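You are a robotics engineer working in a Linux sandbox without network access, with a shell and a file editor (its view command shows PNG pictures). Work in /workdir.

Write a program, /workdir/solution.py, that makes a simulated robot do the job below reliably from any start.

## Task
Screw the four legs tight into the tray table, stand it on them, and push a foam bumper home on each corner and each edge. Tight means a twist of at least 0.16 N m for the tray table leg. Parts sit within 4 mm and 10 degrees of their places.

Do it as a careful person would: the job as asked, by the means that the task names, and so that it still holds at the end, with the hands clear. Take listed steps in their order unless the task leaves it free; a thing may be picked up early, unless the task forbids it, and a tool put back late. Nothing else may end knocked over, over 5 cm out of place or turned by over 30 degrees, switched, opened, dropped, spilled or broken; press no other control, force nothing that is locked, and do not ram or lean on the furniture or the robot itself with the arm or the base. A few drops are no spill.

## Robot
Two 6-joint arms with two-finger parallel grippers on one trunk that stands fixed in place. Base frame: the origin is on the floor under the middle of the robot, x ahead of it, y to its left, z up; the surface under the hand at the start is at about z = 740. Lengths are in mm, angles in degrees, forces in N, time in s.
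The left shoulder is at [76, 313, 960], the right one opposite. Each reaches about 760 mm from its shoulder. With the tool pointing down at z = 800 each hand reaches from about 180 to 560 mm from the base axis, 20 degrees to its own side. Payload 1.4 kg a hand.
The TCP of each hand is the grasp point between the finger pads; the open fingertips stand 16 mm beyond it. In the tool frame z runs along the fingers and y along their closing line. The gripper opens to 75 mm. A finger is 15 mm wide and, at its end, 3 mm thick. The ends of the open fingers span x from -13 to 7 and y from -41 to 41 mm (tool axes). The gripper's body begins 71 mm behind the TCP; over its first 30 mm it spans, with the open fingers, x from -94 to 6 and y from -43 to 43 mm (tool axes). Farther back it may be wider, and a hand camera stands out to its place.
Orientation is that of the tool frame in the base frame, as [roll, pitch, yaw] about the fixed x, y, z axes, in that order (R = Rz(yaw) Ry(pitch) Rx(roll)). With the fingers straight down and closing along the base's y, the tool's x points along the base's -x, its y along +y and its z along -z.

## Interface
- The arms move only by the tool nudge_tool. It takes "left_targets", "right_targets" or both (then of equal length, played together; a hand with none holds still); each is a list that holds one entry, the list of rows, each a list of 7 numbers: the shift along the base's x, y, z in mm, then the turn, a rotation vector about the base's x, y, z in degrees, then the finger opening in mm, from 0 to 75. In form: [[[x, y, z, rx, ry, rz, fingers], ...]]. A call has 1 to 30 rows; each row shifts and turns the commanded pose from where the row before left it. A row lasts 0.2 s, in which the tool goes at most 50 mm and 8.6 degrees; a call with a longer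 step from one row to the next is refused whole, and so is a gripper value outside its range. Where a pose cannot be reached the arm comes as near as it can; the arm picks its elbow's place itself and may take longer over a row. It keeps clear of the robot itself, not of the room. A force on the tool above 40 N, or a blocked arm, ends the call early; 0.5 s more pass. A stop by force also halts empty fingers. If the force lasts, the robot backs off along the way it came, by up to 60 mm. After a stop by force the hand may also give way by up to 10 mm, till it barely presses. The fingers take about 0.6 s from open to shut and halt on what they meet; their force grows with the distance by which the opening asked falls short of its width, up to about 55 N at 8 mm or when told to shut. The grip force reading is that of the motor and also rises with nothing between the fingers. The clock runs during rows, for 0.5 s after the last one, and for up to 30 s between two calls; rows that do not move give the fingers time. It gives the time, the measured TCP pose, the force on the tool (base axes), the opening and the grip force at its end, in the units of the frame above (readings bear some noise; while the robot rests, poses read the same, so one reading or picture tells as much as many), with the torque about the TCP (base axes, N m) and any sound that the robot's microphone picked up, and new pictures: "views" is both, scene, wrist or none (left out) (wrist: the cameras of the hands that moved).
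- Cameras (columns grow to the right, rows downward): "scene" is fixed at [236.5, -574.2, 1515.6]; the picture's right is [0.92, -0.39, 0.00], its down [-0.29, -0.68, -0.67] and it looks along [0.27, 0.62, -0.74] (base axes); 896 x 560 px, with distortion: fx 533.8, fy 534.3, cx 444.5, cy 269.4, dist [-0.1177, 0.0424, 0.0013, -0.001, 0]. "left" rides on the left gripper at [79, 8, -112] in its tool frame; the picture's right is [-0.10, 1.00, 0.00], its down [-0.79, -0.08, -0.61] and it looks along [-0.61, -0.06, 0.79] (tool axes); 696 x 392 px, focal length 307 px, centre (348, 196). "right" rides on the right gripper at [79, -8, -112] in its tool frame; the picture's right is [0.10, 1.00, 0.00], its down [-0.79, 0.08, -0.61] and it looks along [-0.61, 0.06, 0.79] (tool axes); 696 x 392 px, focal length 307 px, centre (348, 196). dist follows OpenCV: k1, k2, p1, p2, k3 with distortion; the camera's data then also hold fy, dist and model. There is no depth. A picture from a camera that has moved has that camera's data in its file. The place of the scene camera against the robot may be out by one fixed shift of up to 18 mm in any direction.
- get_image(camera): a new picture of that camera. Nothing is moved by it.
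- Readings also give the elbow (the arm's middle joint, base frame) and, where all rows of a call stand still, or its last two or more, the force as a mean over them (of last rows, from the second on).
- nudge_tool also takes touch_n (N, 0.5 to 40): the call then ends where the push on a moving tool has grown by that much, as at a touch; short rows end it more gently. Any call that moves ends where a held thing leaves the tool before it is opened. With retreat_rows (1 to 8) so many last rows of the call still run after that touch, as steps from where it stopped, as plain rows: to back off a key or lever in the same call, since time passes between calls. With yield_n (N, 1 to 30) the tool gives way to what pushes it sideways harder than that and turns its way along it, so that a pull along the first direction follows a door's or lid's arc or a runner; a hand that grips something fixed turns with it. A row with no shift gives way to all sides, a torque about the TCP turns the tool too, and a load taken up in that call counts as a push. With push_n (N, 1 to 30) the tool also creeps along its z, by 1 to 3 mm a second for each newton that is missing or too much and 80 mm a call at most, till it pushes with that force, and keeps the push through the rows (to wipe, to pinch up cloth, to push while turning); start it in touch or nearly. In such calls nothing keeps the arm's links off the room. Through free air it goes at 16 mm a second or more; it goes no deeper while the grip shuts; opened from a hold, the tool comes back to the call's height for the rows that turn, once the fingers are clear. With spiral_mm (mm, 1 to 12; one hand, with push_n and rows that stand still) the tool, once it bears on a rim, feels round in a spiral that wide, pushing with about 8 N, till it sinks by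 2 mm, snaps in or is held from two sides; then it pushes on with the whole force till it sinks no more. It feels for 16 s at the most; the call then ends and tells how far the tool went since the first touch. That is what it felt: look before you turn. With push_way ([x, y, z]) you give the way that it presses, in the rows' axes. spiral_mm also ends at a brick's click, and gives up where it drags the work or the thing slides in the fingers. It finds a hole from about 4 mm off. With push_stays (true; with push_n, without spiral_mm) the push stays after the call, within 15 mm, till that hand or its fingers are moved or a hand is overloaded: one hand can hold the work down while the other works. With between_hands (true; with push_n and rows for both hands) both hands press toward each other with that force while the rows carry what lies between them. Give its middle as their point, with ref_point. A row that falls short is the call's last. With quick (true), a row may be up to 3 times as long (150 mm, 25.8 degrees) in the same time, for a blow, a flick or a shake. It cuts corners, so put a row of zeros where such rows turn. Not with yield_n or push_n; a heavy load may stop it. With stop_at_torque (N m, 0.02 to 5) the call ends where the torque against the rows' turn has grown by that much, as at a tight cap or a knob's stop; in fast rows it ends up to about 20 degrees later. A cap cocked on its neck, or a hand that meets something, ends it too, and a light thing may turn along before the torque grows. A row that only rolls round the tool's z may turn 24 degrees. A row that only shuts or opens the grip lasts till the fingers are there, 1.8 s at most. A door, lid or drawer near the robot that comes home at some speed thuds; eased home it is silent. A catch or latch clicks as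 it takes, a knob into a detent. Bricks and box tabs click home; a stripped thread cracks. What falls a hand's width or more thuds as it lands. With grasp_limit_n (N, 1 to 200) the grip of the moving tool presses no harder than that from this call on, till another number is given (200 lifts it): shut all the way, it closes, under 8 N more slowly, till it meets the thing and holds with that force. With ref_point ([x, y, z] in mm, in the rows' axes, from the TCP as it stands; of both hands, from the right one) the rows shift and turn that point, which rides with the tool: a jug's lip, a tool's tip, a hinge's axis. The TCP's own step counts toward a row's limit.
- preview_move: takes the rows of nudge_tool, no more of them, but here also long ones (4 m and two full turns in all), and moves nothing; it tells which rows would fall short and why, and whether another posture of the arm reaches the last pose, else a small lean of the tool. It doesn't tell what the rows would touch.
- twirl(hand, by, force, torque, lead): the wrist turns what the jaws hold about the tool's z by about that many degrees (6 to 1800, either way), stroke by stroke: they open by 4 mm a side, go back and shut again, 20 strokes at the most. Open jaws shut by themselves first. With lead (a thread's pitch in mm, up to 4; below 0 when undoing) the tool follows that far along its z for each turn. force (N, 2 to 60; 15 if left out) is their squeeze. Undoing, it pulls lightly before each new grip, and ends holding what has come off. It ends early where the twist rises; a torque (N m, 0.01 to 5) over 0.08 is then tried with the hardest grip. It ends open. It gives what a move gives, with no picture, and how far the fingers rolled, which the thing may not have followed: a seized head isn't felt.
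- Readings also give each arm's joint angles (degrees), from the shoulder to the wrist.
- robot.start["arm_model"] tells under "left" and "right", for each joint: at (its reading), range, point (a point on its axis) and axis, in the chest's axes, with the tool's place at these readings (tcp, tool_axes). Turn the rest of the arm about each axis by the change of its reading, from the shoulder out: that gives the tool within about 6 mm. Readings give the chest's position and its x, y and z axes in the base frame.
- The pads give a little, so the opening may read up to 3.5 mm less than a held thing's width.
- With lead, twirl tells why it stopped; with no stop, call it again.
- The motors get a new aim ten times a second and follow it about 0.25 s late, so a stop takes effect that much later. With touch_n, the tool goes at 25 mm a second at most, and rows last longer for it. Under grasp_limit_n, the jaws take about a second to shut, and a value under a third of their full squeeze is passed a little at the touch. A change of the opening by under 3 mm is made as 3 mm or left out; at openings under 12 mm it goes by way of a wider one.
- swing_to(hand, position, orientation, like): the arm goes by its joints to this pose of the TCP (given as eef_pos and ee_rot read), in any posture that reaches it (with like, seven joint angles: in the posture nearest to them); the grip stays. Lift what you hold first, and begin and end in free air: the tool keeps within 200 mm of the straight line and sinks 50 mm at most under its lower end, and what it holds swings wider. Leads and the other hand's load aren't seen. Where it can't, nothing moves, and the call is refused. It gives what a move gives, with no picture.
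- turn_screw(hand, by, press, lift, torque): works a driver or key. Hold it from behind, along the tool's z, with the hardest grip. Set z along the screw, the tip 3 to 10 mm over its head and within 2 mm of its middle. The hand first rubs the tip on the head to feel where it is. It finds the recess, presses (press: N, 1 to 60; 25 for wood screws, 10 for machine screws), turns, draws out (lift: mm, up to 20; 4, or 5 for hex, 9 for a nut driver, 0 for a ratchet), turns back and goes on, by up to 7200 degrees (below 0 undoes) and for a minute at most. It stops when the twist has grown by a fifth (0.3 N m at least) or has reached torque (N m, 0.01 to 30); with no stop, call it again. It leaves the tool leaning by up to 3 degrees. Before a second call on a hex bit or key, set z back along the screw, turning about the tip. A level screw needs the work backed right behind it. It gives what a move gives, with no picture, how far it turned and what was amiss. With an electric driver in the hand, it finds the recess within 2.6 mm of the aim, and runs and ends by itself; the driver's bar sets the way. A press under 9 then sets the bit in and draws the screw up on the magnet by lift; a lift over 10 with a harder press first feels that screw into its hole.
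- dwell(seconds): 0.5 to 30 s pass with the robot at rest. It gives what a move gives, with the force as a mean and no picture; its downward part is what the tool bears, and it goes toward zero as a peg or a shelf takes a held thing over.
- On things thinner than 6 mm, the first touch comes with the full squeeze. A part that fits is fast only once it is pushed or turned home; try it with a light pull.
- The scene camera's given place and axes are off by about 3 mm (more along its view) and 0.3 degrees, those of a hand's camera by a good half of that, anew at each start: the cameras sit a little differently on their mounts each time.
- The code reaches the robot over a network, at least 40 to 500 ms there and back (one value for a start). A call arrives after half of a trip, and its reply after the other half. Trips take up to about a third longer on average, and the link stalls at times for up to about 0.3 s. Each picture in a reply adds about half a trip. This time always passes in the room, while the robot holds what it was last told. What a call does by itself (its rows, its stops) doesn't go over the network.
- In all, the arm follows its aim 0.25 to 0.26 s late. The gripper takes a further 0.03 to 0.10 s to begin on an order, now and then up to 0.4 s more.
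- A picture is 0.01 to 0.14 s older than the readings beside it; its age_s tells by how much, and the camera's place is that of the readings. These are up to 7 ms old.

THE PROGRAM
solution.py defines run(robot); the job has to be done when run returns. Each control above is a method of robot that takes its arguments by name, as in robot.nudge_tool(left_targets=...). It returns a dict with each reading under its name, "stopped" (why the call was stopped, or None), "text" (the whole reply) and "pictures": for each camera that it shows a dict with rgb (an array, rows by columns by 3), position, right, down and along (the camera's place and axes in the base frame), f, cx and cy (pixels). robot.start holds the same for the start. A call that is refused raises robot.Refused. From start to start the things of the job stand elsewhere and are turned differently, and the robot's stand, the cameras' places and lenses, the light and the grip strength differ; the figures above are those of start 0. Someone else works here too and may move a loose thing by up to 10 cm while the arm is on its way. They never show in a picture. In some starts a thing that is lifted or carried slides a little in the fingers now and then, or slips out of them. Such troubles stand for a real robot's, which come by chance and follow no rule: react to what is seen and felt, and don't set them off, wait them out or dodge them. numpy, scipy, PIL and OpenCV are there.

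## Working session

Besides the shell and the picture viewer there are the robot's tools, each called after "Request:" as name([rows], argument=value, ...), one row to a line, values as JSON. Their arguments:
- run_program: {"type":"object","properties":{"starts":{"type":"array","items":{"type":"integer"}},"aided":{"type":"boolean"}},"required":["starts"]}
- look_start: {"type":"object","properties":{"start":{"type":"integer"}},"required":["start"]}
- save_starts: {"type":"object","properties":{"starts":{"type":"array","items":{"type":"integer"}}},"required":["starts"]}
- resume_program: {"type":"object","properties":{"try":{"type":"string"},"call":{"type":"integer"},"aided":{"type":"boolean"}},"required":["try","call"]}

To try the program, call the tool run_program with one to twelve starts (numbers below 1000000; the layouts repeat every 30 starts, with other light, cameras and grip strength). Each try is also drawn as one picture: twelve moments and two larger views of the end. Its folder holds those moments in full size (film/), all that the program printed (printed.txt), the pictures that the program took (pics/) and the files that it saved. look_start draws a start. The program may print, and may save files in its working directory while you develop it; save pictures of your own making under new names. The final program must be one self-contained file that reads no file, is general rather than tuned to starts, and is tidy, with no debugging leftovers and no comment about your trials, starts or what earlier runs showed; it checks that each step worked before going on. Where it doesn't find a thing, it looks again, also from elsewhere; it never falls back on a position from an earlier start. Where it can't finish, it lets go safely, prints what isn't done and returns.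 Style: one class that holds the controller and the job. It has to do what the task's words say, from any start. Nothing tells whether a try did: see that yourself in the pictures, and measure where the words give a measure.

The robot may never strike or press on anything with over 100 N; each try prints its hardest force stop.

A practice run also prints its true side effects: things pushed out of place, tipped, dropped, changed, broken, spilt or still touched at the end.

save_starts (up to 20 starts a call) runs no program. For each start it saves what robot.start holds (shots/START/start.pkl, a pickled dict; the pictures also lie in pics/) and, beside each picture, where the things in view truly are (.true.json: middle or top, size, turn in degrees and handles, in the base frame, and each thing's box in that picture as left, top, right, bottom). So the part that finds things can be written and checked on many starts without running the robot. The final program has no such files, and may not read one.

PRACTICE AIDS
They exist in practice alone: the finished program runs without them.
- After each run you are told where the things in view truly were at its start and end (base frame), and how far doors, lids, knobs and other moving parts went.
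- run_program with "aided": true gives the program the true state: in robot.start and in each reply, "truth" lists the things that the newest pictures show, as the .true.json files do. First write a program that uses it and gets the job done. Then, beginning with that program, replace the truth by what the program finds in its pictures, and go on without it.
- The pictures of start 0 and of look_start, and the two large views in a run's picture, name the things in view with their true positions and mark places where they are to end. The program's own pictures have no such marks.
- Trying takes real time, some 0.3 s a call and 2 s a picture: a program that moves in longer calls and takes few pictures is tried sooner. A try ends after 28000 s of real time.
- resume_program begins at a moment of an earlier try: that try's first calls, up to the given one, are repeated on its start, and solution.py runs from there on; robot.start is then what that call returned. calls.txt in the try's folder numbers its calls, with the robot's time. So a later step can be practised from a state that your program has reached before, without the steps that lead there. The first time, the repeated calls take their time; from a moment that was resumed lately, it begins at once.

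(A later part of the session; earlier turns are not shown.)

```bash
cd /workdir; ls; ls src dev; wc -l src/*.py dev/*.py
```

```text
build.py
dev
k0.py
lg.sh
maps.py
pics
runs
shots
solution.py
src
start0
summ.py
dev:
all.sh
bk.py
bl.py
c0.py
c1.py
cal16.pkl
cal22.pkl
calb16.pkl
calb22.pkl
call.py
ed.py
f0.py
f1.py
f2.py
f3.py
f4.py
g0.py
g1.py
guard.py
harness.py
inh.py
jl.py
k1.py
kp.py
lagfit.py
lib.py
m_b1.py
m_b2.py
m_b3.py
m_b4.py
m_b5.py
m_dbg.py
m_legs.py
m_p1.py
m_p2.py
m_p3.py
m_p4.py
m_p5.py
m_survey.py
m_t1.py
m_t2.py
m_x.py
mock.py
mont.py
ov.py
p1.py
p2.py
plib.py
res.py
res2.py
s1.py
s2.py
s3.py
s4.py
s5.py
s6.py
sim.py
simx.py
src_0
src_1
sv
t1.py
t2.py
t3.py
t4.py
t5.py
t6.py
t7.py
tr.py
v0.py
v1.py
x.py

src:
a_geometry.py
b_pictures.py
c_clearance.py
d_estimate.py
e_motion.py
f_handling.py
g_legs.py
h_turn.py
i_bumpers.py
   365 src/a_geometry.py
   244 src/b_pictures.py
   135 src/c_clearance.py
   396 src/d_estimate.py
   348 src/e_motion.py
   179 src/f_handling.py
   255 src/g_legs.py
   161 src/h_turn.py
   258 src/i_bumpers.py
    19 dev/bk.py
    20 dev/bl.py
    14 dev/c0.py
    16 dev/c1.py
     6 dev/call.py
    12 dev/ed.py
    14 dev/f0.py
    38 dev/f1.py
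    48 dev/f2.py
    42 dev/f3.py
    15 dev/f4.py
    10 dev/g0.py
    33 dev/g1.py
     6 dev/guard.py
   114 dev/harness.py
    10 dev/inh.py
    14 dev/jl.py
    15 dev/k1.py
    22 dev/kp.py
    21 dev/lagfit.py
    58 dev/lib.py
    53 dev/m_b1.py
    16 dev/m_b2.py
    17 dev/m_b3.py
     7 dev/m_b4.py
     5 dev/m_b5.py
     9 dev/m_dbg.py
     6 dev/m_legs.py
    28 dev/m_p1.py
    17 dev/m_p2.py
    19 dev/m_p3.py
    16 dev/m_p4.py
    20 dev/m_p5.py
     3 dev/m_survey.py
     5 dev/m_t1.py
     6 dev/m_t2.py
    16 dev/m_x.py
    31 dev/mock.py
    11 dev/mont.py
    12 dev/ov.py
    32 dev/p1.py
    34 dev/p2.py
    83 dev/plib.py
    10 dev/res.py
    20 dev/res2.py
     3 dev/s1.py
     7 dev/s2.py
    10 dev/s3.py
    17 dev/s4.py
     6 dev/s5.py
     8 dev/s6.py
    44 dev/sim.py
     2 dev/simx.py
    45 dev/t1.py
    33 dev/t2.py
    11 dev/t3.py
    28 dev/t4.py
    19 dev/t5.py
    23 dev/t6.py
    22 dev/t7.py
    10 dev/tr.py
   150 dev/v0.py
     9 dev/v1.py
     6 dev/x.py
  3817 total
```

```bash
cd /workdir; cat src/a_geometry.py src/c_clearance.py
```

```text
"""Assembles a tray table: four legs, a turn onto its feet, eight foam bumpers.

Lengths are in mm, angles in degrees, forces in N.  Poses are 4 x 4 matrices, and most helpers
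take whole stacks of them.  One Kalman filter holds the errors of both arms and the poses of all
things; the hand cameras feed it with the outlines that they see.
"""
from types import SimpleNamespace

import cv2
import numpy as np
from scipy import ndimage
from scipy.spatial import ConvexHull
from scipy.spatial.transform import Rotation

RAD = np.pi / 180
X, Y, Z = np.eye(3)

# ---------------------------------------------------------------------------------------- poses


def shift(x, y, z):
    offset = np.stack(np.broadcast_arrays(x, y, z), -1)
    pose = np.tile(np.eye(4), offset.shape[:-1] + (1, 1))
    pose[..., :3, 3] = offset
    return pose


def spin(axis, angle):
    """A turn about the x (0), y (1) or z (2) axis."""
    angle = np.asarray(angle, float) * RAD
    pose = np.tile(np.eye(4), angle.shape + (1, 1))
    i, j = (axis + 1) % 3, (axis + 2) % 3
    pose[..., i, i] = pose[..., j, j] = np.cos(angle)
    pose[..., j, i] = np.sin(angle)
    pose[..., i, j] = -np.sin(angle)
    return pose


def motion(twist):
    """The pose for a shift and a rotation vector."""
    pose = shift(*twist[:3])
    pose[:3, :3] = Rotation.from_rotvec(twist[3:], degrees=True).as_matrix()
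    return pose


def difference(target, pose):
    """The shift and the rotation vector, in base axes, that take pose to target."""
    turn = target[..., :3, :3] @ np.swapaxes(pose[..., :3, :3], -1, -2)
    return np.concatenate([target[..., :3, 3] - pose[..., :3, 3],
                           Rotation.from_matrix(turn).as_rotvec(degrees=True)], -1)


def moved(pose, twist):
    """The pose shifted and turned about its own origin, in base axes."""
    return shift(*pose[:3, 3]) @ motion(np.asarray(twist, float)) @ shift(*-pose[:3, 3]) @ pose


def inverse(pose):
    return np.linalg.inv(pose)


def carry(pose, points):
    return points @ np.swapaxes(pose[..., :3, :3], -1, -2) + pose[..., None, :3, 3]


def adjoint(pose):
    """Takes a twist in the pose's frame to the frame that the pose is given in."""
    matrix = np.kron(np.eye(2), pose[:3, :3])
    matrix[:3, 3:] = np.cross(pose[:3, 3], pose[:3, :3].T).T * RAD
    return matrix


def length(vectors):
    return np.linalg.norm(vectors, axis=-1)


def unit(vectors):
    return vectors / np.maximum(length(vectors), 1e-9)[..., None]


def heading(vector):
    return np.arctan2(vector[..., 1], vector[..., 0]) / RAD


def wrapped(angle, period=360):
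    return (angle + period / 2) % period - period / 2


def aligning(vector, target):
    """The smallest rotation vector that takes one direction to another."""
    axis = np.cross(vector, target)
    return unit(axis) * np.arctan2(length(axis), vector @ target) / RAD


def grid(*values):
    """All combinations of the given values, as one flat array for each."""
    return [axis.ravel().astype(float) for axis in np.meshgrid(*values, indexing="ij")]


# ----------------------------------------------------------------------------------------- arms

HANDS = ("left", "right")
OTHER = {"left": "right", "right": "left"}
SIDE = {"left": 1.0, "right": -1.0}
BASE = {hand: np.array([60.0, 300 * SIDE[hand], 960.0]) for hand in HANDS}
LINKS = ((20, 0, 0), (0, 0, 264), (-60, 0, 245), (0, 0, 74), (0, 0, 0))
AXES = (2, 1, 1, 1, 0, 2)
TCP = (44, 0, 166.3)
LOWEST = np.array([-146, -86, 16, -87.5, -84, -117.0])
HIGHEST = np.array([146, 116, 173, 87.5, 84, 117.0])
STIFFNESS = np.array([80, 80, 80, 9.5, 9.5, 9.5]) * RAD
FRICTION = np.array([0.4, 1.1, 0.9, 0.7, 0.7, 0.7])
IDLE_FRICTION, LOADED_FRICTION = np.array([0.3, 0.7, 0.55, 0.6, 0.5, 0.4]), 0.08 / STIFFNESS
LEAD_ROWS = np.array([0, 0, 0, 1.0, 1.0, 1.0])
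FLEX = 0.06

# An arm's errors: joint zeros, sag under weight, backlash, slow drift, its base, its camera.
ZERO, SAG, PLAY, DRIFT, FOOT, MOUNT = (slice(6 * i, 6 * i + 6) for i in range(6))
ERROR_MEAN = np.array([[0, 0, 0, 0, 0, 0], [0, 0.04, -0.05, 0.7, 0.9, 0],
                       [-0.15, -0.08, 0, -0.08, -0.1, -0.29], [0, 0, 0, 0, 0, 0],
                       [0, 0, 0, 0, -0.8, -0.2], [0, 0, 0, 0, 0, 0]]).ravel()
ERROR_SPREAD = np.array([[0.7, 1.2, 1.5, 3.5, 2.8, 2.8], [0.01, 0.08, 0.08, 0.5, 0.5, 0.3],
                         [0.1, 0.1, 0.1, 0.1, 0.1, 0.15], [0.05, 0.06, 0.06, 0.13, 0.13, 0.18],
                         [14, 10, 6, 1, 1, 1], [1.2, 1.2, 1.2, 0.2, 0.2, 0.2]]).ravel()


def chain(hand, joints):
    """The frames of the six joints and of the tool."""
    frames = [shift(*BASE[hand]) @ spin(2, joints[..., 0])]
    for i, link in enumerate(LINKS, 1):
        frames.append(frames[-1] @ shift(*link) @ spin(AXES[i], joints[..., i]))
    return np.stack(frames + [frames[-1] @ shift(*TCP)], -3)


def tool(hand, joints):
    return chain(hand, joints)[..., 6, :, :]


def solve(hand, pose):
    """The joint angles for a tool pose; a pose that is too far gets a straight elbow."""
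    x, y, z = np.moveaxis((pose @ inverse(shift(*TCP)))[..., :3, 3] - BASE[hand], -1, 0)
    swivel = np.arctan2(y, x) / RAD
    local = spin(2, -swivel) @ pose
    pitch = (np.arctan2(local[..., 0, 2], local[..., 2, 2]) / RAD + 60) % 360 - 60
    side = np.arcsin(np.clip(-local[..., 1, 2], -1, 1)) / RAD
    roll = np.arctan2(local[..., 1, 0], local[..., 1, 1]) / RAD
    out, up = np.hypot(x, y) - 20 - 74 * np.sin(pitch * RAD), z - 74 * np.cos(pitch * RAD)
    fore = np.hypot(60, 245)
    bend = np.arccos(np.clip((out ** 2 + up ** 2 - 264 ** 2 - fore ** 2) / (528 * fore), -1, 1))
    shoulder = (np.arctan2(out, up) - np.arctan2(fore * np.sin(bend), 264 + fore * np.cos(bend)))
    shoulder, elbow = shoulder / RAD, (bend + np.arctan2(60, 245)) / RAD
    return np.stack([swivel, shoulder, elbow, pitch - shoulder - elbow, side, roll], -1)


def slack(joints):
    """How far the nearest joint is from its limit."""
    return np.minimum(joints - LOWEST, HIGHEST - joints).min(-1)


def joint_axes(frames):
    return np.stack([frames[..., i, :3, axis] for i, axis in enumerate(AXES)], -2)


def torques(frames, point, force):
    """The joint torques, in N m, of a force that acts at a point."""
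    lever = np.asarray(point)[..., None, :] - frames[..., :6, :3, 3]
    moment = np.cross(lever, np.asarray(force, float)[..., None, :])
    return (joint_axes(frames) * moment).sum(-1) / 1000


def own_weight(frames):
    """The joint torques from the weight of the arm."""
    masses = ((1, 1.5, (0, 0, 132)), (2, 1.0, (-30, 0, 122)), (3, 0.45, (0, 0, 37)),
              (4, 0.4, (0, 0, 15)), (5, 0.75, (8, 0, 65)))
    return sum(torques(frames, (frames[..., link, :, :] @ shift(*middle))[..., :3, 3],
                       -9.81 * mass * Z) * (np.arange(6) <= link) for link, mass, middle in masses)


def from_readings(hand, angles):
    sign = -SIDE[hand]
    return np.array([sign * angles[0], angles[1], angles[3], angles[4],
                     sign * (angles[5] - 90), sign * angles[6]], float)


def read_pose(reply, hand):
    pose = shift(*reply[hand + "_eef_pos"])
    pose[:3, :3] = Rotation.from_euler("xyz", reply[hand + "_ee_rot"], degrees=True).as_matrix()
    return pose


def to_readings(hand, joints):
    sign = -SIDE[hand]
    return [float(angle) for angle in (sign * joints[0], joints[1], 0, joints[2], joints[3],
                                       sign * joints[4] + 90, sign * joints[5])]


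def pointing_down(yaw, lean=0.0, side=0.0):
    """Fingers down with the camera behind them as seen along yaw, leaned by two angles."""
    return spin(2, yaw) @ spin(1, 180 - np.asarray(lean, float)) @ spin(0, side)


# --------------------------------------------------------------------------------------- things

DESK, BOARD_TOP = 740.0, 746.0
PLAIN, BLUE, FOAM, WOOD, LEG_WOOD, DARK, HIDDEN = range(7)
EDGE_BIAS = np.array([0, 1.0, 0.3, -0.15, 0.2, 0.2, 0])
BOARD_HALF, TRAY_HALF = np.array([175.0, 420.0]), np.array([165.0, 115.0, 6.0])
STUDS = np.array([[117, 67, 7.0], [-117, 67, 7], [-117, -67, 7], [117, -67, 7]])
LEG_RADIUS, FOOT_RADIUS, LEG_HALF, STUD_LENGTH, PLATE_RADIUS = 16.0, 14.0, 65.0, 15.0, 20.7
FOAM_BACK, FOAM_LIP, FOAM_WIDTH, FOAM_HALF, FOAM_OPENING = 11.0, 19.0, 30.0, 16.0, 46.0
LEG_OPENING, GRASP_OPENING, TOP_GRIP, TRAY_FRICTION, THREAD = 54.0, 45.0, 25.0, 3.5, 4 * 360
TABLE_WEIGHT, TABLE_CENTRE, ON_EDGE, PIVOT_FRICTION = 8.0, np.array([[0, 0, 23.0]]), 104.5, 160.0
TABLE_HEIGHT = BOARD_TOP + 137.3
TABLE_SECTION = np.array([[0, side * y, z] for side in (-1, 1) for y, z in ((115, -6), (115, 6), (81, 137.0))])


def block(xs, ys, zs):
    return np.stack(grid(xs, ys, zs), -1)


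def drum(radii, zs, middle=(0, 0)):
    angles = np.arange(32) * np.pi / 16
    (angle, z), radius = grid(angles, zs), grid(angles, radii)[1]
    return np.stack([middle[0] + radius * np.cos(angle), middle[1] + radius * np.sin(angle), z], -1)


def convex(corners, colour):
    """A convex piece: its planes, and points on its edges with the normals on both sides."""
    hull = ConvexHull(corners)
    samples = []
    for face, neighbours in enumerate(hull.neighbors):
        for k, other in enumerate(neighbours):
            normals = hull.equations[[face, other], :3]
            if other > face and normals[0] @ normals[1] < 0.9999:
                a, b = corners[np.delete(hull.simplices[face], k)]
                count = max(1, round(length(b - a) / 4))
                samples += [[a + (b - a) * (i + 0.5) / count, (b - a) / count, *normals,
                             unit(normals.sum(0))] for i in range(count)]
    middle = corners.mean(0)
    return SimpleNamespace(planes=np.unique(hull.equations.round(4), axis=0), colour=colour,
                           samples=np.array(samples), middle=middle,
                           radius=length(corners - middle).max())


def plate_rim(centre):
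    """The circle where the tray's wood ends at a stud's plate."""
    angle = np.arange(32) * np.pi / 16
    radial = np.stack([np.cos(angle), np.sin(angle), 0 * angle], -1)
    samples = np.stack([centre - Z / 2 + PLATE_RADIUS * radial, np.cross(Z, radial) * 4,
                        0 * radial + Z, 0 * radial, -radial], 1)
    return SimpleNamespace(planes=None, colour=WOOD, samples=samples)


def foam_pieces(end, is_corner=False):
    """Two lips and a back along x; the slot's floor lies at y = 0 and it opens to +y."""
    def line(y, z):
        if not is_corner:
            return [(-end, y, z), (end, y, z)]
        if y >= 0:
            return [(y, y, z), (end, y, z)]
        return [(y * np.sin(a), y * np.cos(a), z) for a in (0, np.pi / 8, np.pi / 4)] + [(end, y, z)]

    cos, sin = np.cos(np.linspace(0, np.pi / 2, 5)), np.sin(np.linspace(0, np.pi / 2, 5))
    lip = np.concatenate([np.c_[10 - FOAM_BACK - 10 * cos, FOAM_HALF - 10 + 10 * sin],
                          np.c_[FOAM_LIP - 4 + 4 * cos, FOAM_HALF - 4 + 4 * sin],
                          np.c_[FOAM_LIP - 4 + 4 * cos, 10 - 4 * sin]])
    back = np.stack(grid((-FOAM_BACK, 0), (-7, 7)), -1)
    return [np.concatenate([line(y, z) for y, z in profile]) for profile in (lip, lip * [1, -1], back)]


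def rolling(table, angles):
    """The poses of the table as it rolls over its long edges and feet, without sliding."""
    poses = [table]
    for turned in table @ spin(0, angles):
        points = carry(turned, TABLE_SECTION)
        lowest = np.argmin(points[:, 2])
        offset = carry(poses[-1], TABLE_SECTION)[lowest] - points[lowest]
        poses.append(shift(*offset[:2], BOARD_TOP - points[lowest, 2]) @ turned)
    return np.array(poses[1:])


def solid(xs, ys, zs, is_round=False, frame=np.eye(4)):
    """A box or an upright drum that the arms keep clear of."""
    spans = np.array([xs, ys, zs], float)
    return SimpleNamespace(frame=frame @ shift(*spans.mean(1)), half=np.ptp(spans, axis=1) / 2,
                           is_round=is_round)


def shape(pieces, solids, rests, spacing=10):
    """A kind of thing.  Rests are the ways it can lie on a level at z = 0."""
    seen = [piece for piece in pieces if piece.colour != PLAIN]
    samples = np.concatenate([piece.samples for piece in seen])
    colours = np.concatenate([[piece.colour] * len(piece.samples) for piece in seen])
    inside = samples[:, 0] - samples[:, 4] * spacing / 4
    if spacing > 30:
        inside[::2] = 0.7 * inside[::2] + 0.3 * inside.mean(0)
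    chosen, distance = [], length(inside)
    for _ in range(56):
        chosen.append(np.argmax(distance))
        distance = np.minimum(distance, length(inside - inside[chosen[-1]]))
    spheres = []
    for part in solids:
        radius = max(part.half.min(), 12 if part.half.max() > 12 else 0)
        centres = block(*(np.linspace(-1, 1, int(np.ceil(span / radius * 1.6)) + 1) * span
                          for span in np.maximum(part.half - radius - 2, 0)))
        spheres.append(np.c_[carry(part.frame, centres), np.full(len(centres), radius + 2)])
    return SimpleNamespace(pieces=pieces, samples=samples, colours=colours, solids=solids,
                           probes=inside[chosen], probe_colours=colours[chosen], rests=rests,
                           spheres=np.concatenate(spheres or [np.zeros((0, 4))]), spacing=spacing)


def make_shapes():
    across, tall, wide = (-FOAM_BACK, FOAM_LIP), (-FOAM_HALF, FOAM_HALF), (-LEG_RADIUS, LEG_RADIUS)
    flat, on_back = shift(0, 0, FOAM_HALF), shift(0, 0, FOAM_BACK) @ spin(0, 90)
    shapes = {}
    for kind, half in (("long bumper", 113), ("short bumper", 63)):
        shapes[kind] = shape([convex(piece, FOAM) for piece in foam_pieces(half)],
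                             [solid((-half, half), across, tall)],
                             [flat, on_back, shift(0, 0, FOAM_LIP) @ spin(0, -90)])
    arm = foam_pieces(49, True)
    shapes["corner bumper"] = shape(
        [convex(piece, FOAM) for piece in arm + [piece[:, [1, 0, 2]] for piece in arm]],
        [solid((-FOAM_BACK, 49), across, tall), solid(across, (-FOAM_BACK, 49), tall)],
        [flat, on_back, shift(0, 0, 47) @ spin(0, -90) @ spin(2, 45)], spacing=8)
    shapes["leg"] = shape(
        [convex(drum((LEG_RADIUS, FOOT_RADIUS), (-LEG_HALF, 53)), LEG_WOOD),
         convex(drum((FOOT_RADIUS + 0.2, FOOT_RADIUS, FOOT_RADIUS - 1.2), (53, 63.8, LEG_HALF)), DARK)],
        [solid(wide, wide, (-LEG_HALF, LEG_HALF), True)],
        [shift(0, 0, 14) @ spin(0, 90), shift(0, 0, 30) @ spin(0, 70), shift(0, 0, 30) @ spin(0, 110),
         shift(0, 0, LEG_HALF), shift(0, 0, LEG_HALF) @ spin(0, 180)])
    slab = np.concatenate([block((-165, 165), (-115, 115), (-4, 4)),
                           block((-163.2, 163.2), (-113.2, 113.2), (-6, 6))])
    shapes["tray"] = shape(
        [convex(slab, WOOD)] + [convex(drum([PLATE_RADIUS] * 2, (6, 7), stud), PLAIN) for stud in STUDS]
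        + [plate_rim(stud) for stud in STUDS],
        [solid((-165, 165), (-115, 115), (-6, 6))]
        + [solid((x - 4, x + 4), (y - 4, y + 4), (z, z + STUD_LENGTH), True) for x, y, z in STUDS],
        [shift(0, 0, 6)], spacing=22)
    shapes["board"] = shape([convex(block((-175, 175), (-420, 420), (-6, 0)), BLUE)], [],
                            [np.eye(4)], spacing=40)
    sheet = shift(-96, 0, DESK - BOARD_TOP) @ spin(1, 26.8)
    drawings = ([(193, 193), (155, 224), (76, 193), (113, 163)], [(47, 90), (16, 108), (-46, 84), (-22, 63)],
                [(-85, 100), (-185, 100), (-185, 32), (-85, 32)])
    shapes["leaflet"] = shape(
        [convex(carry(sheet, block((0.5, 1), (-210, 210), (0, 297))), PLAIN)]
        + [convex(carry(sheet, np.array([(x, y, z) for x in (0, 0.3) for y, z in drawing])), WOOD)
           for drawing in drawings],
        [solid((-2, 70), (-211, 211), (-40, 298), frame=sheet)], [np.eye(4)], spacing=25)
    return shapes


SHAPES = make_shapes()
PARTS = (["tray"] + [f"{kind} {i + 1}" for kind, count in
                     (("long bumper", 2), ("short bumper", 2), ("corner bumper", 4), ("leg", 4))
                     for i in range(count)])
EDGES, CORNERS, LEGS = PARTS[1:5], PARTS[5:9], PARTS[9:]
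BUMPERS = CORNERS + EDGES


# The places of the bumpers in the tray's frame, the way each goes on, and the half turn that leaves it the same.
SEATS = {kind: spin(0, 180) @ shift(*np.transpose(spots), 0) @ spin(2, turns) for kind, spots, turns in (
    ("corner bumper", [(-165, -115), (165, -115), (165, 115), (-165, 115)], [0, 90, 180, 270]),
    ("long bumper", [(0, -115), (0, 115)], [0, 180]), ("short bumper", [(165, 0), (-165, 0)], [90, 270]))}
INWARD = {"corner bumper": unit(X + Y), "long bumper": Y, "short bumper": Y}
FLIPPED = {kind: motion(np.r_[0, 0, 0, 180 * way]) for kind, way in INWARD.items()}
# ------------------------------------------------------------------------------------ clearance

# Spheres as (x, z, radius) in a finger's plane, and as (x, y, z, radius) in the frames of the links.
FINGER_SPHERES = np.array([
    [-2, 14, 1.6], [6, 14, 1.6], [-8, 5, 2], [6, 5, 2], [-13, -3, 2.3], [5.5, -3, 2.3],
    [-19, -12, 2.8], [-7, -12, 2.8], [5, -12, 2.8], [-29, -28, 6], [-13, -28, 6], [2, -28, 6],
    [-42, -50, 11], [-22, -50, 11], [-3, -50, 11], [-64, -64, 11], [-84, -68, 11]])
BODY_SPHERES = np.array([[x, y, -86, 17] for x in (-79, -44, -9) for y in (-28, 0, 28)]
                        + [[-44, 0, -122, 34], [15, 0, -125, 16], [48, 0, -125, 16], [88, 0, -125, 30]])
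LINK_SPHERES = {1: np.array([[0, 0, z, 48] for z in (135, 200, 264)]),
                2: np.array([[-60, 0, z, 40] for z in (20, 75, 130, 185, 240)]),
                3: np.array([[0, 0, 37, 38], [-35, 0, 70, 34], [0, 0, 74, 38]])}


def hand_spheres(opening):
    """The spheres, as rows of place and radius, that cover a hand; the fingers' come first."""
    x, z, radius = FINGER_SPHERES.T
    return np.concatenate([np.c_[x, side * (opening / 2 + radius), z, radius] for side in (-1, 1)]
                          + [BODY_SPHERES])


def arm_spheres(frames, opening):
    groups = {6: hand_spheres(opening), **LINK_SPHERES}
    return np.concatenate([placed_spheres(frames[..., link, :, :], spheres)
                           for link, spheres in groups.items()], -2)


def placed_spheres(pose, spheres):
    centres = carry(pose, spheres[..., :3])
    return np.concatenate([centres, np.broadcast_to(spheres[..., 3:], centres.shape[:-1] + (1,))], -1)


ROBOT_SOLIDS = [solid((-100, 174), (-440, 440), (780, 860))] + [
    solid((10, 110), (y - 50, y + 50), (860, 985), True) for y in (-300, 300)]


def gap_to(part, pose, spheres):
    """The distance of each sphere from a solid of a thing that has this pose."""
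    local = np.abs(carry(inverse(pose @ part.frame), spheres[..., :3]))
    excess = local - part.half
    if part.is_round:
        excess = np.stack([length(local[..., :2]) - part.half[0], excess[..., 2]], -1)
    return length(np.maximum(excess, 0)) + np.minimum(excess.max(-1), 0) - spheres[..., 3]


def between(first, second):
    """The least distance between two sets of spheres."""
    offsets = first[..., :, None, :] - second[..., None, :, :] * [1, 1, 1, -1]
    return (length(offsets[..., :3]) - offsets[..., 3]).min((-1, -2))


def subdivided(path, step):
    """A path of joint angles with no joint moving by more than step from point to point."""
    counts = np.ceil(np.abs(np.diff(path, axis=0)).max(1) / step + 1e-6).astype(int)
    return np.concatenate([path[:1]] + [np.linspace(a, b, count + 1)[1:]
                                        for a, b, count in zip(path, path[1:], counts)])


def straight(start, end, count):
    """Poses on the straight way from start, which is left out, to end."""
    twist = difference(end, start)
    return np.array([moved(start, twist * (i + 1) / count) for i in range(count)])


FINGER_TAPER = 28.0
PUSH_OPENING = {"corner bumper": 28.0, "long bumper": 0.0, "short bumper": 0.0}


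def tip_height(poses, opening):
    """The height at which the fingertips end."""
    spheres = placed_spheres(poses, hand_spheres(opening))
    return (spheres[..., 2] - spheres[..., 3]).min(-1)


def gap_to_kind(kind, poses, opening):
    """The distance of a hand at these poses from a thing of this kind that lies at the origin."""
    spheres = placed_spheres(poses, hand_spheres(opening))
    return np.min([gap_to(part, np.eye(4), spheres) for part in SHAPES[kind].solids], (0, 2))


def bumper_grasps(kind):
    """Grasps across an upright bumper with their costs, and for each the way that brings it onto the rim.

    Tilted, the part of the slot that is farthest from the fingers slides down the rim till its upper
    lip lands on the top, and is then pressed on.  The held part stays out, so that there is room for
    the inner finger.  The ways and their forces are in the frame of the bumper's place.
    """
    is_corner, half = kind == "corner bumper", SHAPES[kind].solids[0].half[0]
    spots = [37] if is_corner else (-45, -25, -5) if half > 100 else (-45, -33)
    along, lean, roll = grid(spots, np.arange(-60, 61, 7.5), (0, 180))
    grasps = shift(along, 4, 0) @ pointing_down(0, lean) @ spin(2, roll)
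    grasps = grasps @ shift(0, 0, (tip_height(grasps, FOAM_OPENING) + 10) / np.cos(lean * RAD))
    swap = np.eye(4)[[1, 0, 2, 3]]
    if is_corner:
        grasps, lip, yaw = swap @ grasps @ np.diag([1, -1, 1, 1]), shift(40, FOAM_LIP, TRAY_HALF[2]), 0 * along
        aside, mirror = yaw - 29, swap
    else:
        lip, yaw = shift(half, FOAM_LIP, TRAY_HALF[2]), np.arcsin(26 / (half - along - 14)) / RAD
        aside, mirror = 3 - FOAM_WIDTH * np.sin(yaw * RAD), np.diag([-1, 1, 1, 1])
    out, up, tilt, inward, down = np.transpose([(55, 45, 0, 0, 0), (29, 5, 9, 0, 0), (17, 5, 9, 1.5, 0),
                                                (16, -1, 9, 2, 3.5), (11, 0, 3, 4, 3), (2, 0, 0, 5, 1)])
    ways = shift(aside[:, None], -out, up) @ lip @ spin(2, yaw[:, None]) @ spin(0, -tilt) @ inverse(lip)
    forces = np.c_[0 * inward, inward, -down]
    entries = [SimpleNamespace(poses=flip @ ways[i] @ flip, forces=forces @ flip[:3, :3], lip=(flip @ lip)[:3, 3],
                               grasp=flip @ grasps[i] @ np.diag([1, np.linalg.det(flip), 1, 1]),
                               cost=(lean[i] / 50) ** 2 + (not is_corner) * (half - along[i]) / 100)
               for flip in (np.eye(4), mirror) for i in np.flatnonzero(gap_to_kind(kind, grasps, 38) > 0)]
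    return SimpleNamespace(**{key: np.array([vars(entry)[key] for entry in entries]) for key in vars(entries[0])})


def bumper_touches(kind):
    """Poses in which the fingers' edges touch an upright bumper's back, how they overhang it, and their costs."""
    opening = PUSH_OPENING[kind]
    turn, lean, side, roll = grid([0] if opening else (-25, 0, 25), np.arange(-37.5, 61, 7.5),
                                  np.arange(-24, 25, 8), (0, 180))
    overhang = np.where(roll, 0, FINGER_TAPER) - lean
    poses = pointing_down(heading(INWARD[kind]) + turn, lean, side) @ spin(2, roll)
    tips = np.interp(overhang, (-10, 15), (-3, -10)) - opening / 2 * np.abs(poses[:, 2, 1])
    poses = shift(0, 0, tips - tip_height(poses, opening)) @ shift(*-70 * INWARD[kind]) @ poses
    for _ in range(12):
        poses = shift(*np.outer(INWARD[kind], gap_to_kind(kind, poses, opening))) @ poses
    costs = (np.maximum(overhang, 0) / 20) ** 2 + (side / (16 if opening else 30)) ** 2 + (turn / 35) ** 2
    return poses[overhang < 40], overhang[overhang < 40], costs[overhang < 40]


ENTRIES = {kind: bumper_grasps(kind) for kind in SEATS}
TOUCHES = {kind: bumper_touches(kind) for kind in SEATS}
PUSHES, STEADYING, HOLD_DOWN, COUNTER = (16.0, 21.0, 26.0), 15.0, 26.0, 0.5
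WITHDRAWING = shift(0, 0, np.array([0, -45]))
MIRROR = {"left": np.ones(6), "right": np.array([-1, 1, 1, 1, -1, -1.0])}
PARKED = np.array([35, -15, 100, 80, 0, 0.0])
SURVEY = np.array([[-30, 0, 90, 80, 0, 0], [-25, 27, 62, 80, -40, 100], [30, 15, 90, 80, 20, 60],
                   [15, 15, 90, 80, 40, -60], [-15, 30, 75, 80, -40, -100.0]])
```

```bash
cd /workdir; cat src/i_bumpers.py; cat dev/m_b4.py
```

```text
    # ----------------------------------------------------------------------------------- bumpers

    def upright(self, name):
        """The half turn, if one is needed, that gives a bumper's frame an upward z axis."""
        return np.eye(4) if self.place(name)[2, 2] > 0 else FLIPPED[self.things[name].kind]

    def seat_frame(self, kind, index):
        return self.place("tray") @ SEATS[kind][index]

    def wrist_load(self, hand, poses, forces):
        """The readings at these poses, and the commands that exert these forces there."""
        joints = self.joints_for(hand, poses)
        frames = chain(hand, joints)
        return joints, joints + torques(frames, frames[..., 6, :3, 3], forces) / STIFFNESS

    def seat_costs(self, hand, kind, index, ignore):
        """For each grasp on a bumper, how awkward it is to bring it onto the rim at this place."""
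        entries = ENTRIES[kind]
        ways = self.seat_frame(kind, index) @ entries.poses[:, [0, 1, -1]] @ entries.grasp[:, None]
        ways = np.concatenate([ways, ways[:, -1:] @ WITHDRAWING[1]], 1)
        return self.feasible(hand, ways, entries.cost, 34, ignore, 0.3, 200)

    def pick_costs(self, hand, name, costs=0):
        """Adds to the cost of each grasp that of picking the bumper up with it."""
        grasps = self.place(name) @ self.upright(name) @ ENTRIES[self.things[name].kind].grasp
        return self.feasible(hand, grasps[:, None] @ WITHDRAWING, costs, FOAM_OPENING, [name], 1.5, 200)

    def plan_hold(self, hand, name, way, push):
        """Where the other hand best presses on the table against a push at the end of a way, or None."""
        other, table, count = OTHER[hand], self.place("tray"), 4000
        spots = carry(table, self.random.uniform((-120, -75, -6), (120, 75, -6), (count, 3)))
        yaw, lean, side, roll = self.random.uniform((-10, -25, -35, -110), (10, 50, 35, 110), (count, 4)).T
        poses = (shift(*spots.T) @ pointing_down(heading(spots - BASE[other]) + yaw, lean, side)
                 @ spin(2, roll) @ shift(-2, 0, -16))
        if self.arms[other].held:
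            poses[0], spots[0] = self.place(other), carry(self.place(other), np.array([[2, 0, 16]]))[0]
        force, borne = -HOLD_DOWN * Z - COUNTER * push * [1, 1, 0], TABLE_WEIGHT + HOLD_DOWN - push[2]
        spots, pushed = spots - table[:3, 3], way[-1, :3, 3] - table[:3, 3]
        centre = (HOLD_DOWN * spots - push[2] * pushed + (1 - COUNTER) * push * (TABLE_HEIGHT - BOARD_TOP)) / borne
        room = (STUDS[0, :2] - np.abs(centre @ table[:3, :2])).min(1)
        turning = (np.cross(pushed - centre, push) + np.cross(spots - centre, force))[:, 2]
        joints, commands = self.wrist_load(other, poses, force)
        costs = ((turning / borne / 25) ** 2 + 20 / np.maximum(room, 1)
                 + (length((commands - joints)[:, 3:]) / 14) ** 2)
        costs[(room < 5) | (slack(commands) < 0) | (poses[:, 2, 2] > -0.7)] = np.inf
        costs[0] -= 2.5 * bool(self.arms[other].held)
        costs = self.feasible(other, poses[:, None] @ WITHDRAWING, costs, 0, ["tray", name], enough=300)
        best = np.argsort(costs)[:min(300, np.isfinite(costs).sum())]
        if not len(best):
            return None
        own = self.spheres_at(hand, self.joints_for(hand, way), 34).reshape(-1, 4)
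        gaps = between(self.spheres_at(other, joints[best], 0), own)
        seated, pushing = self.wrist_load(hand, way[-1], push)
        for share in (0.5, 1, 1.2):
            gaps = np.minimum(gaps, between(
                self.spheres_at(other, joints[best] + share * (commands - joints)[best], 0),
                self.spheres_at(hand, seated + share * (pushing - seated), 34)))
        costs = np.where(gaps > 30, costs[best] + 80 / np.maximum(gaps, 1), np.inf)
        return inverse(table) @ poses[best[np.argmin(costs)]] if np.isfinite(costs.min()) else None

    def plan_fitting(self, names, index):
        """The bumper, hand, entry and hold on the table with which this place is best filled, or None."""
        kind, options = self.things[names[0]].kind, []
        for hand in HANDS:
            at_seat = self.seat_costs(hand, kind, index, names)
            for name in names if np.isfinite(at_seat.min()) else ():
                costs = self.pick_costs(hand, name, at_seat)
                options += [(costs[i], name, hand, i) for i in np.argsort(costs)[:3] if np.isfinite(costs[i])]
        for cost, name, hand, i in sorted(options)[:5]:
            entry = SimpleNamespace(**{key: values[i] for key, values in vars(ENTRIES[kind]).items()})
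            way = self.seat_frame(kind, index) @ entry.poses[[0, 1, -1]] @ entry.grasp
            push = self.plan_push(name, index, entry.poses[-1], [hand], way)
            if push:
                return SimpleNamespace(name=name, index=index, hand=hand, entry=entry, hold=push.hold, cost=cost)
        return None

    def plan_push(self, name, index, lying, hands=HANDS, earlier=np.zeros((0, 4, 4))):
        """The hand, its pose on a bumper that lies like this from its place, and the hold; or None.

        An edge bumper that lies askew is pushed where its lips meet the rim, so that neither end swings out.
        """
        kind, options = self.things[name].kind, []
        seat, (touches, overhangs, costs) = self.seat_frame(kind, index), TOUCHES[kind]
        if kind != "corner bumper" and abs(lying[1, 0]) > 0.02:
            limit = SHAPES[kind].solids[0].half[0] / 3
            touches = shift(np.clip((-15 - lying[1, 3]) / lying[1, 0], -limit, limit), 0, 0) @ touches
        slants = np.tan(np.maximum(overhangs - 12, 0) * RAD)
        pushes = PUSHES[1] * (seat[:3, :3] @ INWARD[kind] - np.outer(slants, Z))
        ways = seat @ np.stack([lying @ shift(*up * Z - 8 * INWARD[kind]) @ touches for up in (35, 0)] + [touches], 1)
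        for hand in hands:
            joints, commands = self.wrist_load(hand, ways[:, -1], pushes)
            totals = costs + (length(commands - joints) / 25) ** 2 + np.maximum(-slack(commands), 0) / 2
            totals = self.feasible(hand, ways, np.where(slack(commands) > -8, totals, np.inf),
                                   PUSH_OPENING[kind], [name]) + 2 * bool(self.arms[hand].held)
            options += [(totals[i], hand, i) for i in np.argsort(totals)[:4] if np.isfinite(totals[i])]
        for cost, hand, i in sorted(options):
            hold = self.plan_hold(hand, name, np.concatenate([earlier, ways[i]]), pushes[i])
            if hold is not None:
                return SimpleNamespace(hand=hand, touch=touches[i], slant=slants[i], hold=hold, cost=cost)
        return None

    def places_on_top(self, name):
        """Poses in which a bumper could lie upright on the standing table."""
        table, kind = self.place("tray") @ spin(0, 180), SHAPES[self.things[name].kind]
        x, y, yaw = self.random.uniform((-130, -80, 0), (130, 80, 360), (3000, 3)).T
        poses = shift(x, y, TRAY_HALF[2] + FOAM_HALF) @ spin(2, yaw)
        spheres = placed_spheres(poses, kind.spheres)
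        poses = table @ poses[(np.abs(spheres[..., :2]) < TRAY_HALF[:2] - FOAM_LIP - 22).all((1, 2))][:300]
        others = [other for other in BUMPERS if other != name and self.things[other].seat is None]
        return poses[self.gap_from(others, placed_spheres(poses, kind.spheres)) > 25]

    def plan_passing(self, name, index):
        """How to lay a bumper on the table top so that it can be taken to this place from there, or None."""
        kind, poses, upright = self.things[name].kind, self.places_on_top(name), self.upright(name)
        grasps, wishes = ENTRIES[kind].grasp, np.full(len(poses), np.inf)
        for hand in HANDS:
            at_seat = self.seat_costs(hand, kind, index, [name])
            best = np.argsort(at_seat)[:min(12, np.isfinite(at_seat).sum())]
            if len(best):
                picks = (poses[:, None] @ grasps[best]).reshape(-1, 1, 4, 4) @ WITHDRAWING
                totals = self.rate(hand, picks)[1].reshape(len(poses), -1) + at_seat[best]
                wishes = np.minimum(wishes, np.sort(totals)[:, :3].mean(1))
        fine = np.isfinite(wishes)
        return self.plan_move(name, HANDS, upright @ grasps, ENTRIES[kind].cost, FOAM_OPENING,
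                              poses[fine] @ upright, 2 * wishes[fine])

    def hold_table(self, hand, pose):
        """Presses the shut fingers on the table top."""
        if self.arms[hand].held:
            if length(difference(self.place("tray") @ pose, self.place(hand))) < 4:
                return
            self.release(hand, 0)
        self.arms[hand].opening = 0.0
        poses = self.place("tray") @ pose @ shift(0, 0, np.array([-40, -25, -12, -4, 0, 0]))
        self.travel(hand, self.joints_for(hand, poses[0]), hold=0)
        self.exert({hand: (poses[1:], np.outer([0, 0, 0, 0, -STEADYING], Z))}, 0.5, least=np.array([1, 1, 1, 1, 2]))
        self.arms[hand].held = "tray"
        self.loosen("tray", (1, 1, 0, 0, 0, 0.4))

    def lying(self, name, index):
        """A bumper's upright pose in the frame of one of its places."""
        return inverse(self.seat_frame(self.things[name].kind, index)) @ self.place(name) @ self.upright(name)

    def watch_bumper(self, hand, index):
        """Looks at the bumper in the hand and at the table; tells how it lies from its place."""
        name = self.arms[hand].held
        self.loosen(name, (1, 0.5, 1, 1, 1.5, 1), self.place(hand))
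        self.loosen("tray", (1, 1, 0, 0, 0, 0.4))
        self.check_hold(hand)
        L("   off", difference(self.lying(name, index), np.eye(4)), self.arms[hand].width, self.truth_near(self.place(name)[:3, 3], "bumper"), self.truth_near(self.place(name)[:3, 3], "top"))
        return self.lying(name, index)

    def fit_bumper(self, plan):
        """Picks a bumper up and works its slot onto the rim, far enough for it to stay there."""
        name, index, hand, entry = plan.name, plan.index, plan.hand, plan.entry
        kind, upright = self.things[name].kind, self.upright(name)

        def way():
            return self.holding(hand, self.seat_frame(kind, index) @ entry.poses @ upright)

        self.pick_up(hand, name, upright @ entry.grasp, FOAM_OPENING, FOAM_WIDTH, 12)
        self.travel(hand, self.joints_for(hand, way()[0]))
        self.hold_table(OTHER[hand], plan.hold)
        for _ in range(3):
            self.glide(hand, way()[1], 0.35)
            self.grip(hand, 0, grasp_limit_n=45)
            self.watch_bumper(hand, index)
            self.mark("entry")
            seat, tools = self.seat_frame(kind, index), way()[1:]
            forces = entry.forces[1:] @ seat[:3, :3].T
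            levers = carry(seat @ entry.poses[1:], entry.lip[None])[:, 0] - tools[:, :3, 3]
            self.exert({hand: (tools, forces, np.cross(levers, forces) / 1000)}, 0.25, 2, at_once=True, least=3.5)
            self.show("entered", hand)
            lying = self.watch_bumper(hand, index)
            miss = carry(lying, entry.lip[None])[0] - carry(entry.poses[-1], entry.lip[None])[0]
            L("   miss", miss)
            if miss @ unit(entry.forces[2]) > -9 and abs(miss[2]) < 3:
                return self.leave_on_rim(hand, index)
        raise RuntimeError(f"the {name} didn't go onto the rim")

    def leave_on_rim(self, hand, index):
        name = self.arms[hand].held
        self.attach(name, "tray")
        self.things[name].seat = index
        self.relax(hand)
        self.release(hand, 35)
        self.loosen(name, (1.5, 1.5, 0.5, 1, 1, 1))

    def push_home(self, name):
        """Pushes on the back of a bumper that is on the rim, while the other hand bears against it."""
        thing, upright = self.things[name], self.upright(name)
        kind, index, inward = thing.kind, thing.seat, INWARD[thing.kind]
        plan = self.plan_push(name, index, self.lying(name, index))
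        if plan is None:
            raise RuntimeError(f"the {name} can't be pushed from anywhere")
        hand, other, shares = plan.hand, OTHER[plan.hand], np.array([0, 0.15, 1, 1, 0, 0])

        def behind(back, up=0):
            return self.place(name) @ upright @ shift(*up * Z - back * inward) @ plan.touch

        if self.arms[hand].held:
            self.release(hand, 0)
        self.arms[hand].opening = PUSH_OPENING[kind]
        self.travel(hand, self.joints_for(hand, behind(8, 35)), hold=2)
        self.hold_table(other, plan.hold)
        support = self.look(hand)
        L("   start", difference(self.lying(name, index), np.eye(4)), support.get(name), self.truth_near(self.place(name)[:3, 3], "bumper"))
        self.glide(hand, behind(8))
        self.settle(hand, behind(8), (4, 4, 2.5, 3, 3, 3), 1)
        seat, off = self.seat_frame(kind, index), self.lying(name, index)[:3, 3]
        home, strength = seat @ plan.touch, PUSHES[min(self.pushes[name], 2)]
        self.pushes[name] += 1
        push = strength * (seat[:3, :3] @ unit(12 * inward - off * (inward > 0)) - plan.slant * Z)
        bearing = -STEADYING * Z - np.outer(shares, COUNTER * push * [1, 1, 0] + (HOLD_DOWN - STEADYING) * Z)
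        self.exert({hand: (np.array([behind(2), behind(0), home, home, home, home]), np.outer(shares, push)),
                    other: (np.array([self.place(other)] * 6), bearing)},
                   0.7, at_once=True, least=np.array([1, 2, 9, 3, 5, 1]))
        self.show(f"pushed {strength} {push}", hand)
        felt = (inverse(seat) @ self.place(hand) @ inverse(plan.touch))[:3, 3]
        self.seat(name, index, SEATS[kind][index] @ shift(*np.clip(felt, -20, 0) * (inward > 0)) @ upright)
        self.loosen(name, (3, 3, 0, 0.5, 0.5, 1.5))
        self.loosen("tray", (3, 3, 0, 0, 0, 1.2))
        support = self.look(hand)
        L("   end", felt, difference(self.lying(name, index), np.eye(4)), support.get(name), self.truth_near(self.place(name)[:3, 3], "bumper"), self.truth_near(self.place(name)[:3, 3], "top"))
        if self.is_seen(name, support) and self.is_home(name):
            self.done.add(name)
        self.glide(hand, shift(*30 * Z - 8 * seat[:3, :3] @ inward) @ self.place(hand), 0.7, 0)
        if name in self.done:
            self.release(other, 0)

    def is_home(self, name):
        """Whether both ends of each of a bumper's slots lie down on the rim."""
        kind, lying = self.things[name].kind, self.lying(name, self.things[name].seat)
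        ends = block((-1, 1), [0], [0]) * SHAPES[kind].solids[0].half[0]
        return ((carry(lying, ends) - ends)[:, INWARD[kind] > 0]).min() > -2.2

    def next_bumper_step(self):
        """Fits the next bumper, corners first and far places first, or lays it where it can be taken from."""
        for name in BUMPERS:
            if self.things[name].seat is not None and name not in self.done:
                return self.push_home(name)
        for kind in SEATS:
            names = [name for name in BUMPERS if self.things[name].kind == kind]
            loose = [name for name in names if self.things[name].seat is None]
            free = set(range(len(names))) - {self.things[name].seat for name in names}
            places = sorted(free, key=lambda index: -self.seat_frame(kind, index)[0, 3])
            for index in places:
                plan = self.plan_fitting(loose, index)
                if plan:
                    return self.fit_bumper(plan)
            for index in places:
                for name in loose:
                    plan = self.plan_passing(name, index)
                    if plan:
                        self.pick_up(plan.hand, name, plan.grasp, FOAM_OPENING, FOAM_WIDTH, 10)
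                        return self.set_down(plan.hand, plan.target, FOAM_OPENING)
        raise RuntimeError("no bumper can be brought to its place")
def main(a):
    for arm in a.arms.values():
        if not hasattr(arm,'rows'): arm.rows=999;arm.lessons=0;arm.bias=np.zeros(6);arm.friction=IDLE_FRICTION.copy()
    for i in range(24):
        if a.done>=set(BUMPERS): break
        a.mark('step');a.next_bumper_step()
    L('tray',a.place('tray')[:3,3],heading(a.place('tray')[:3,0]),a.done)
```

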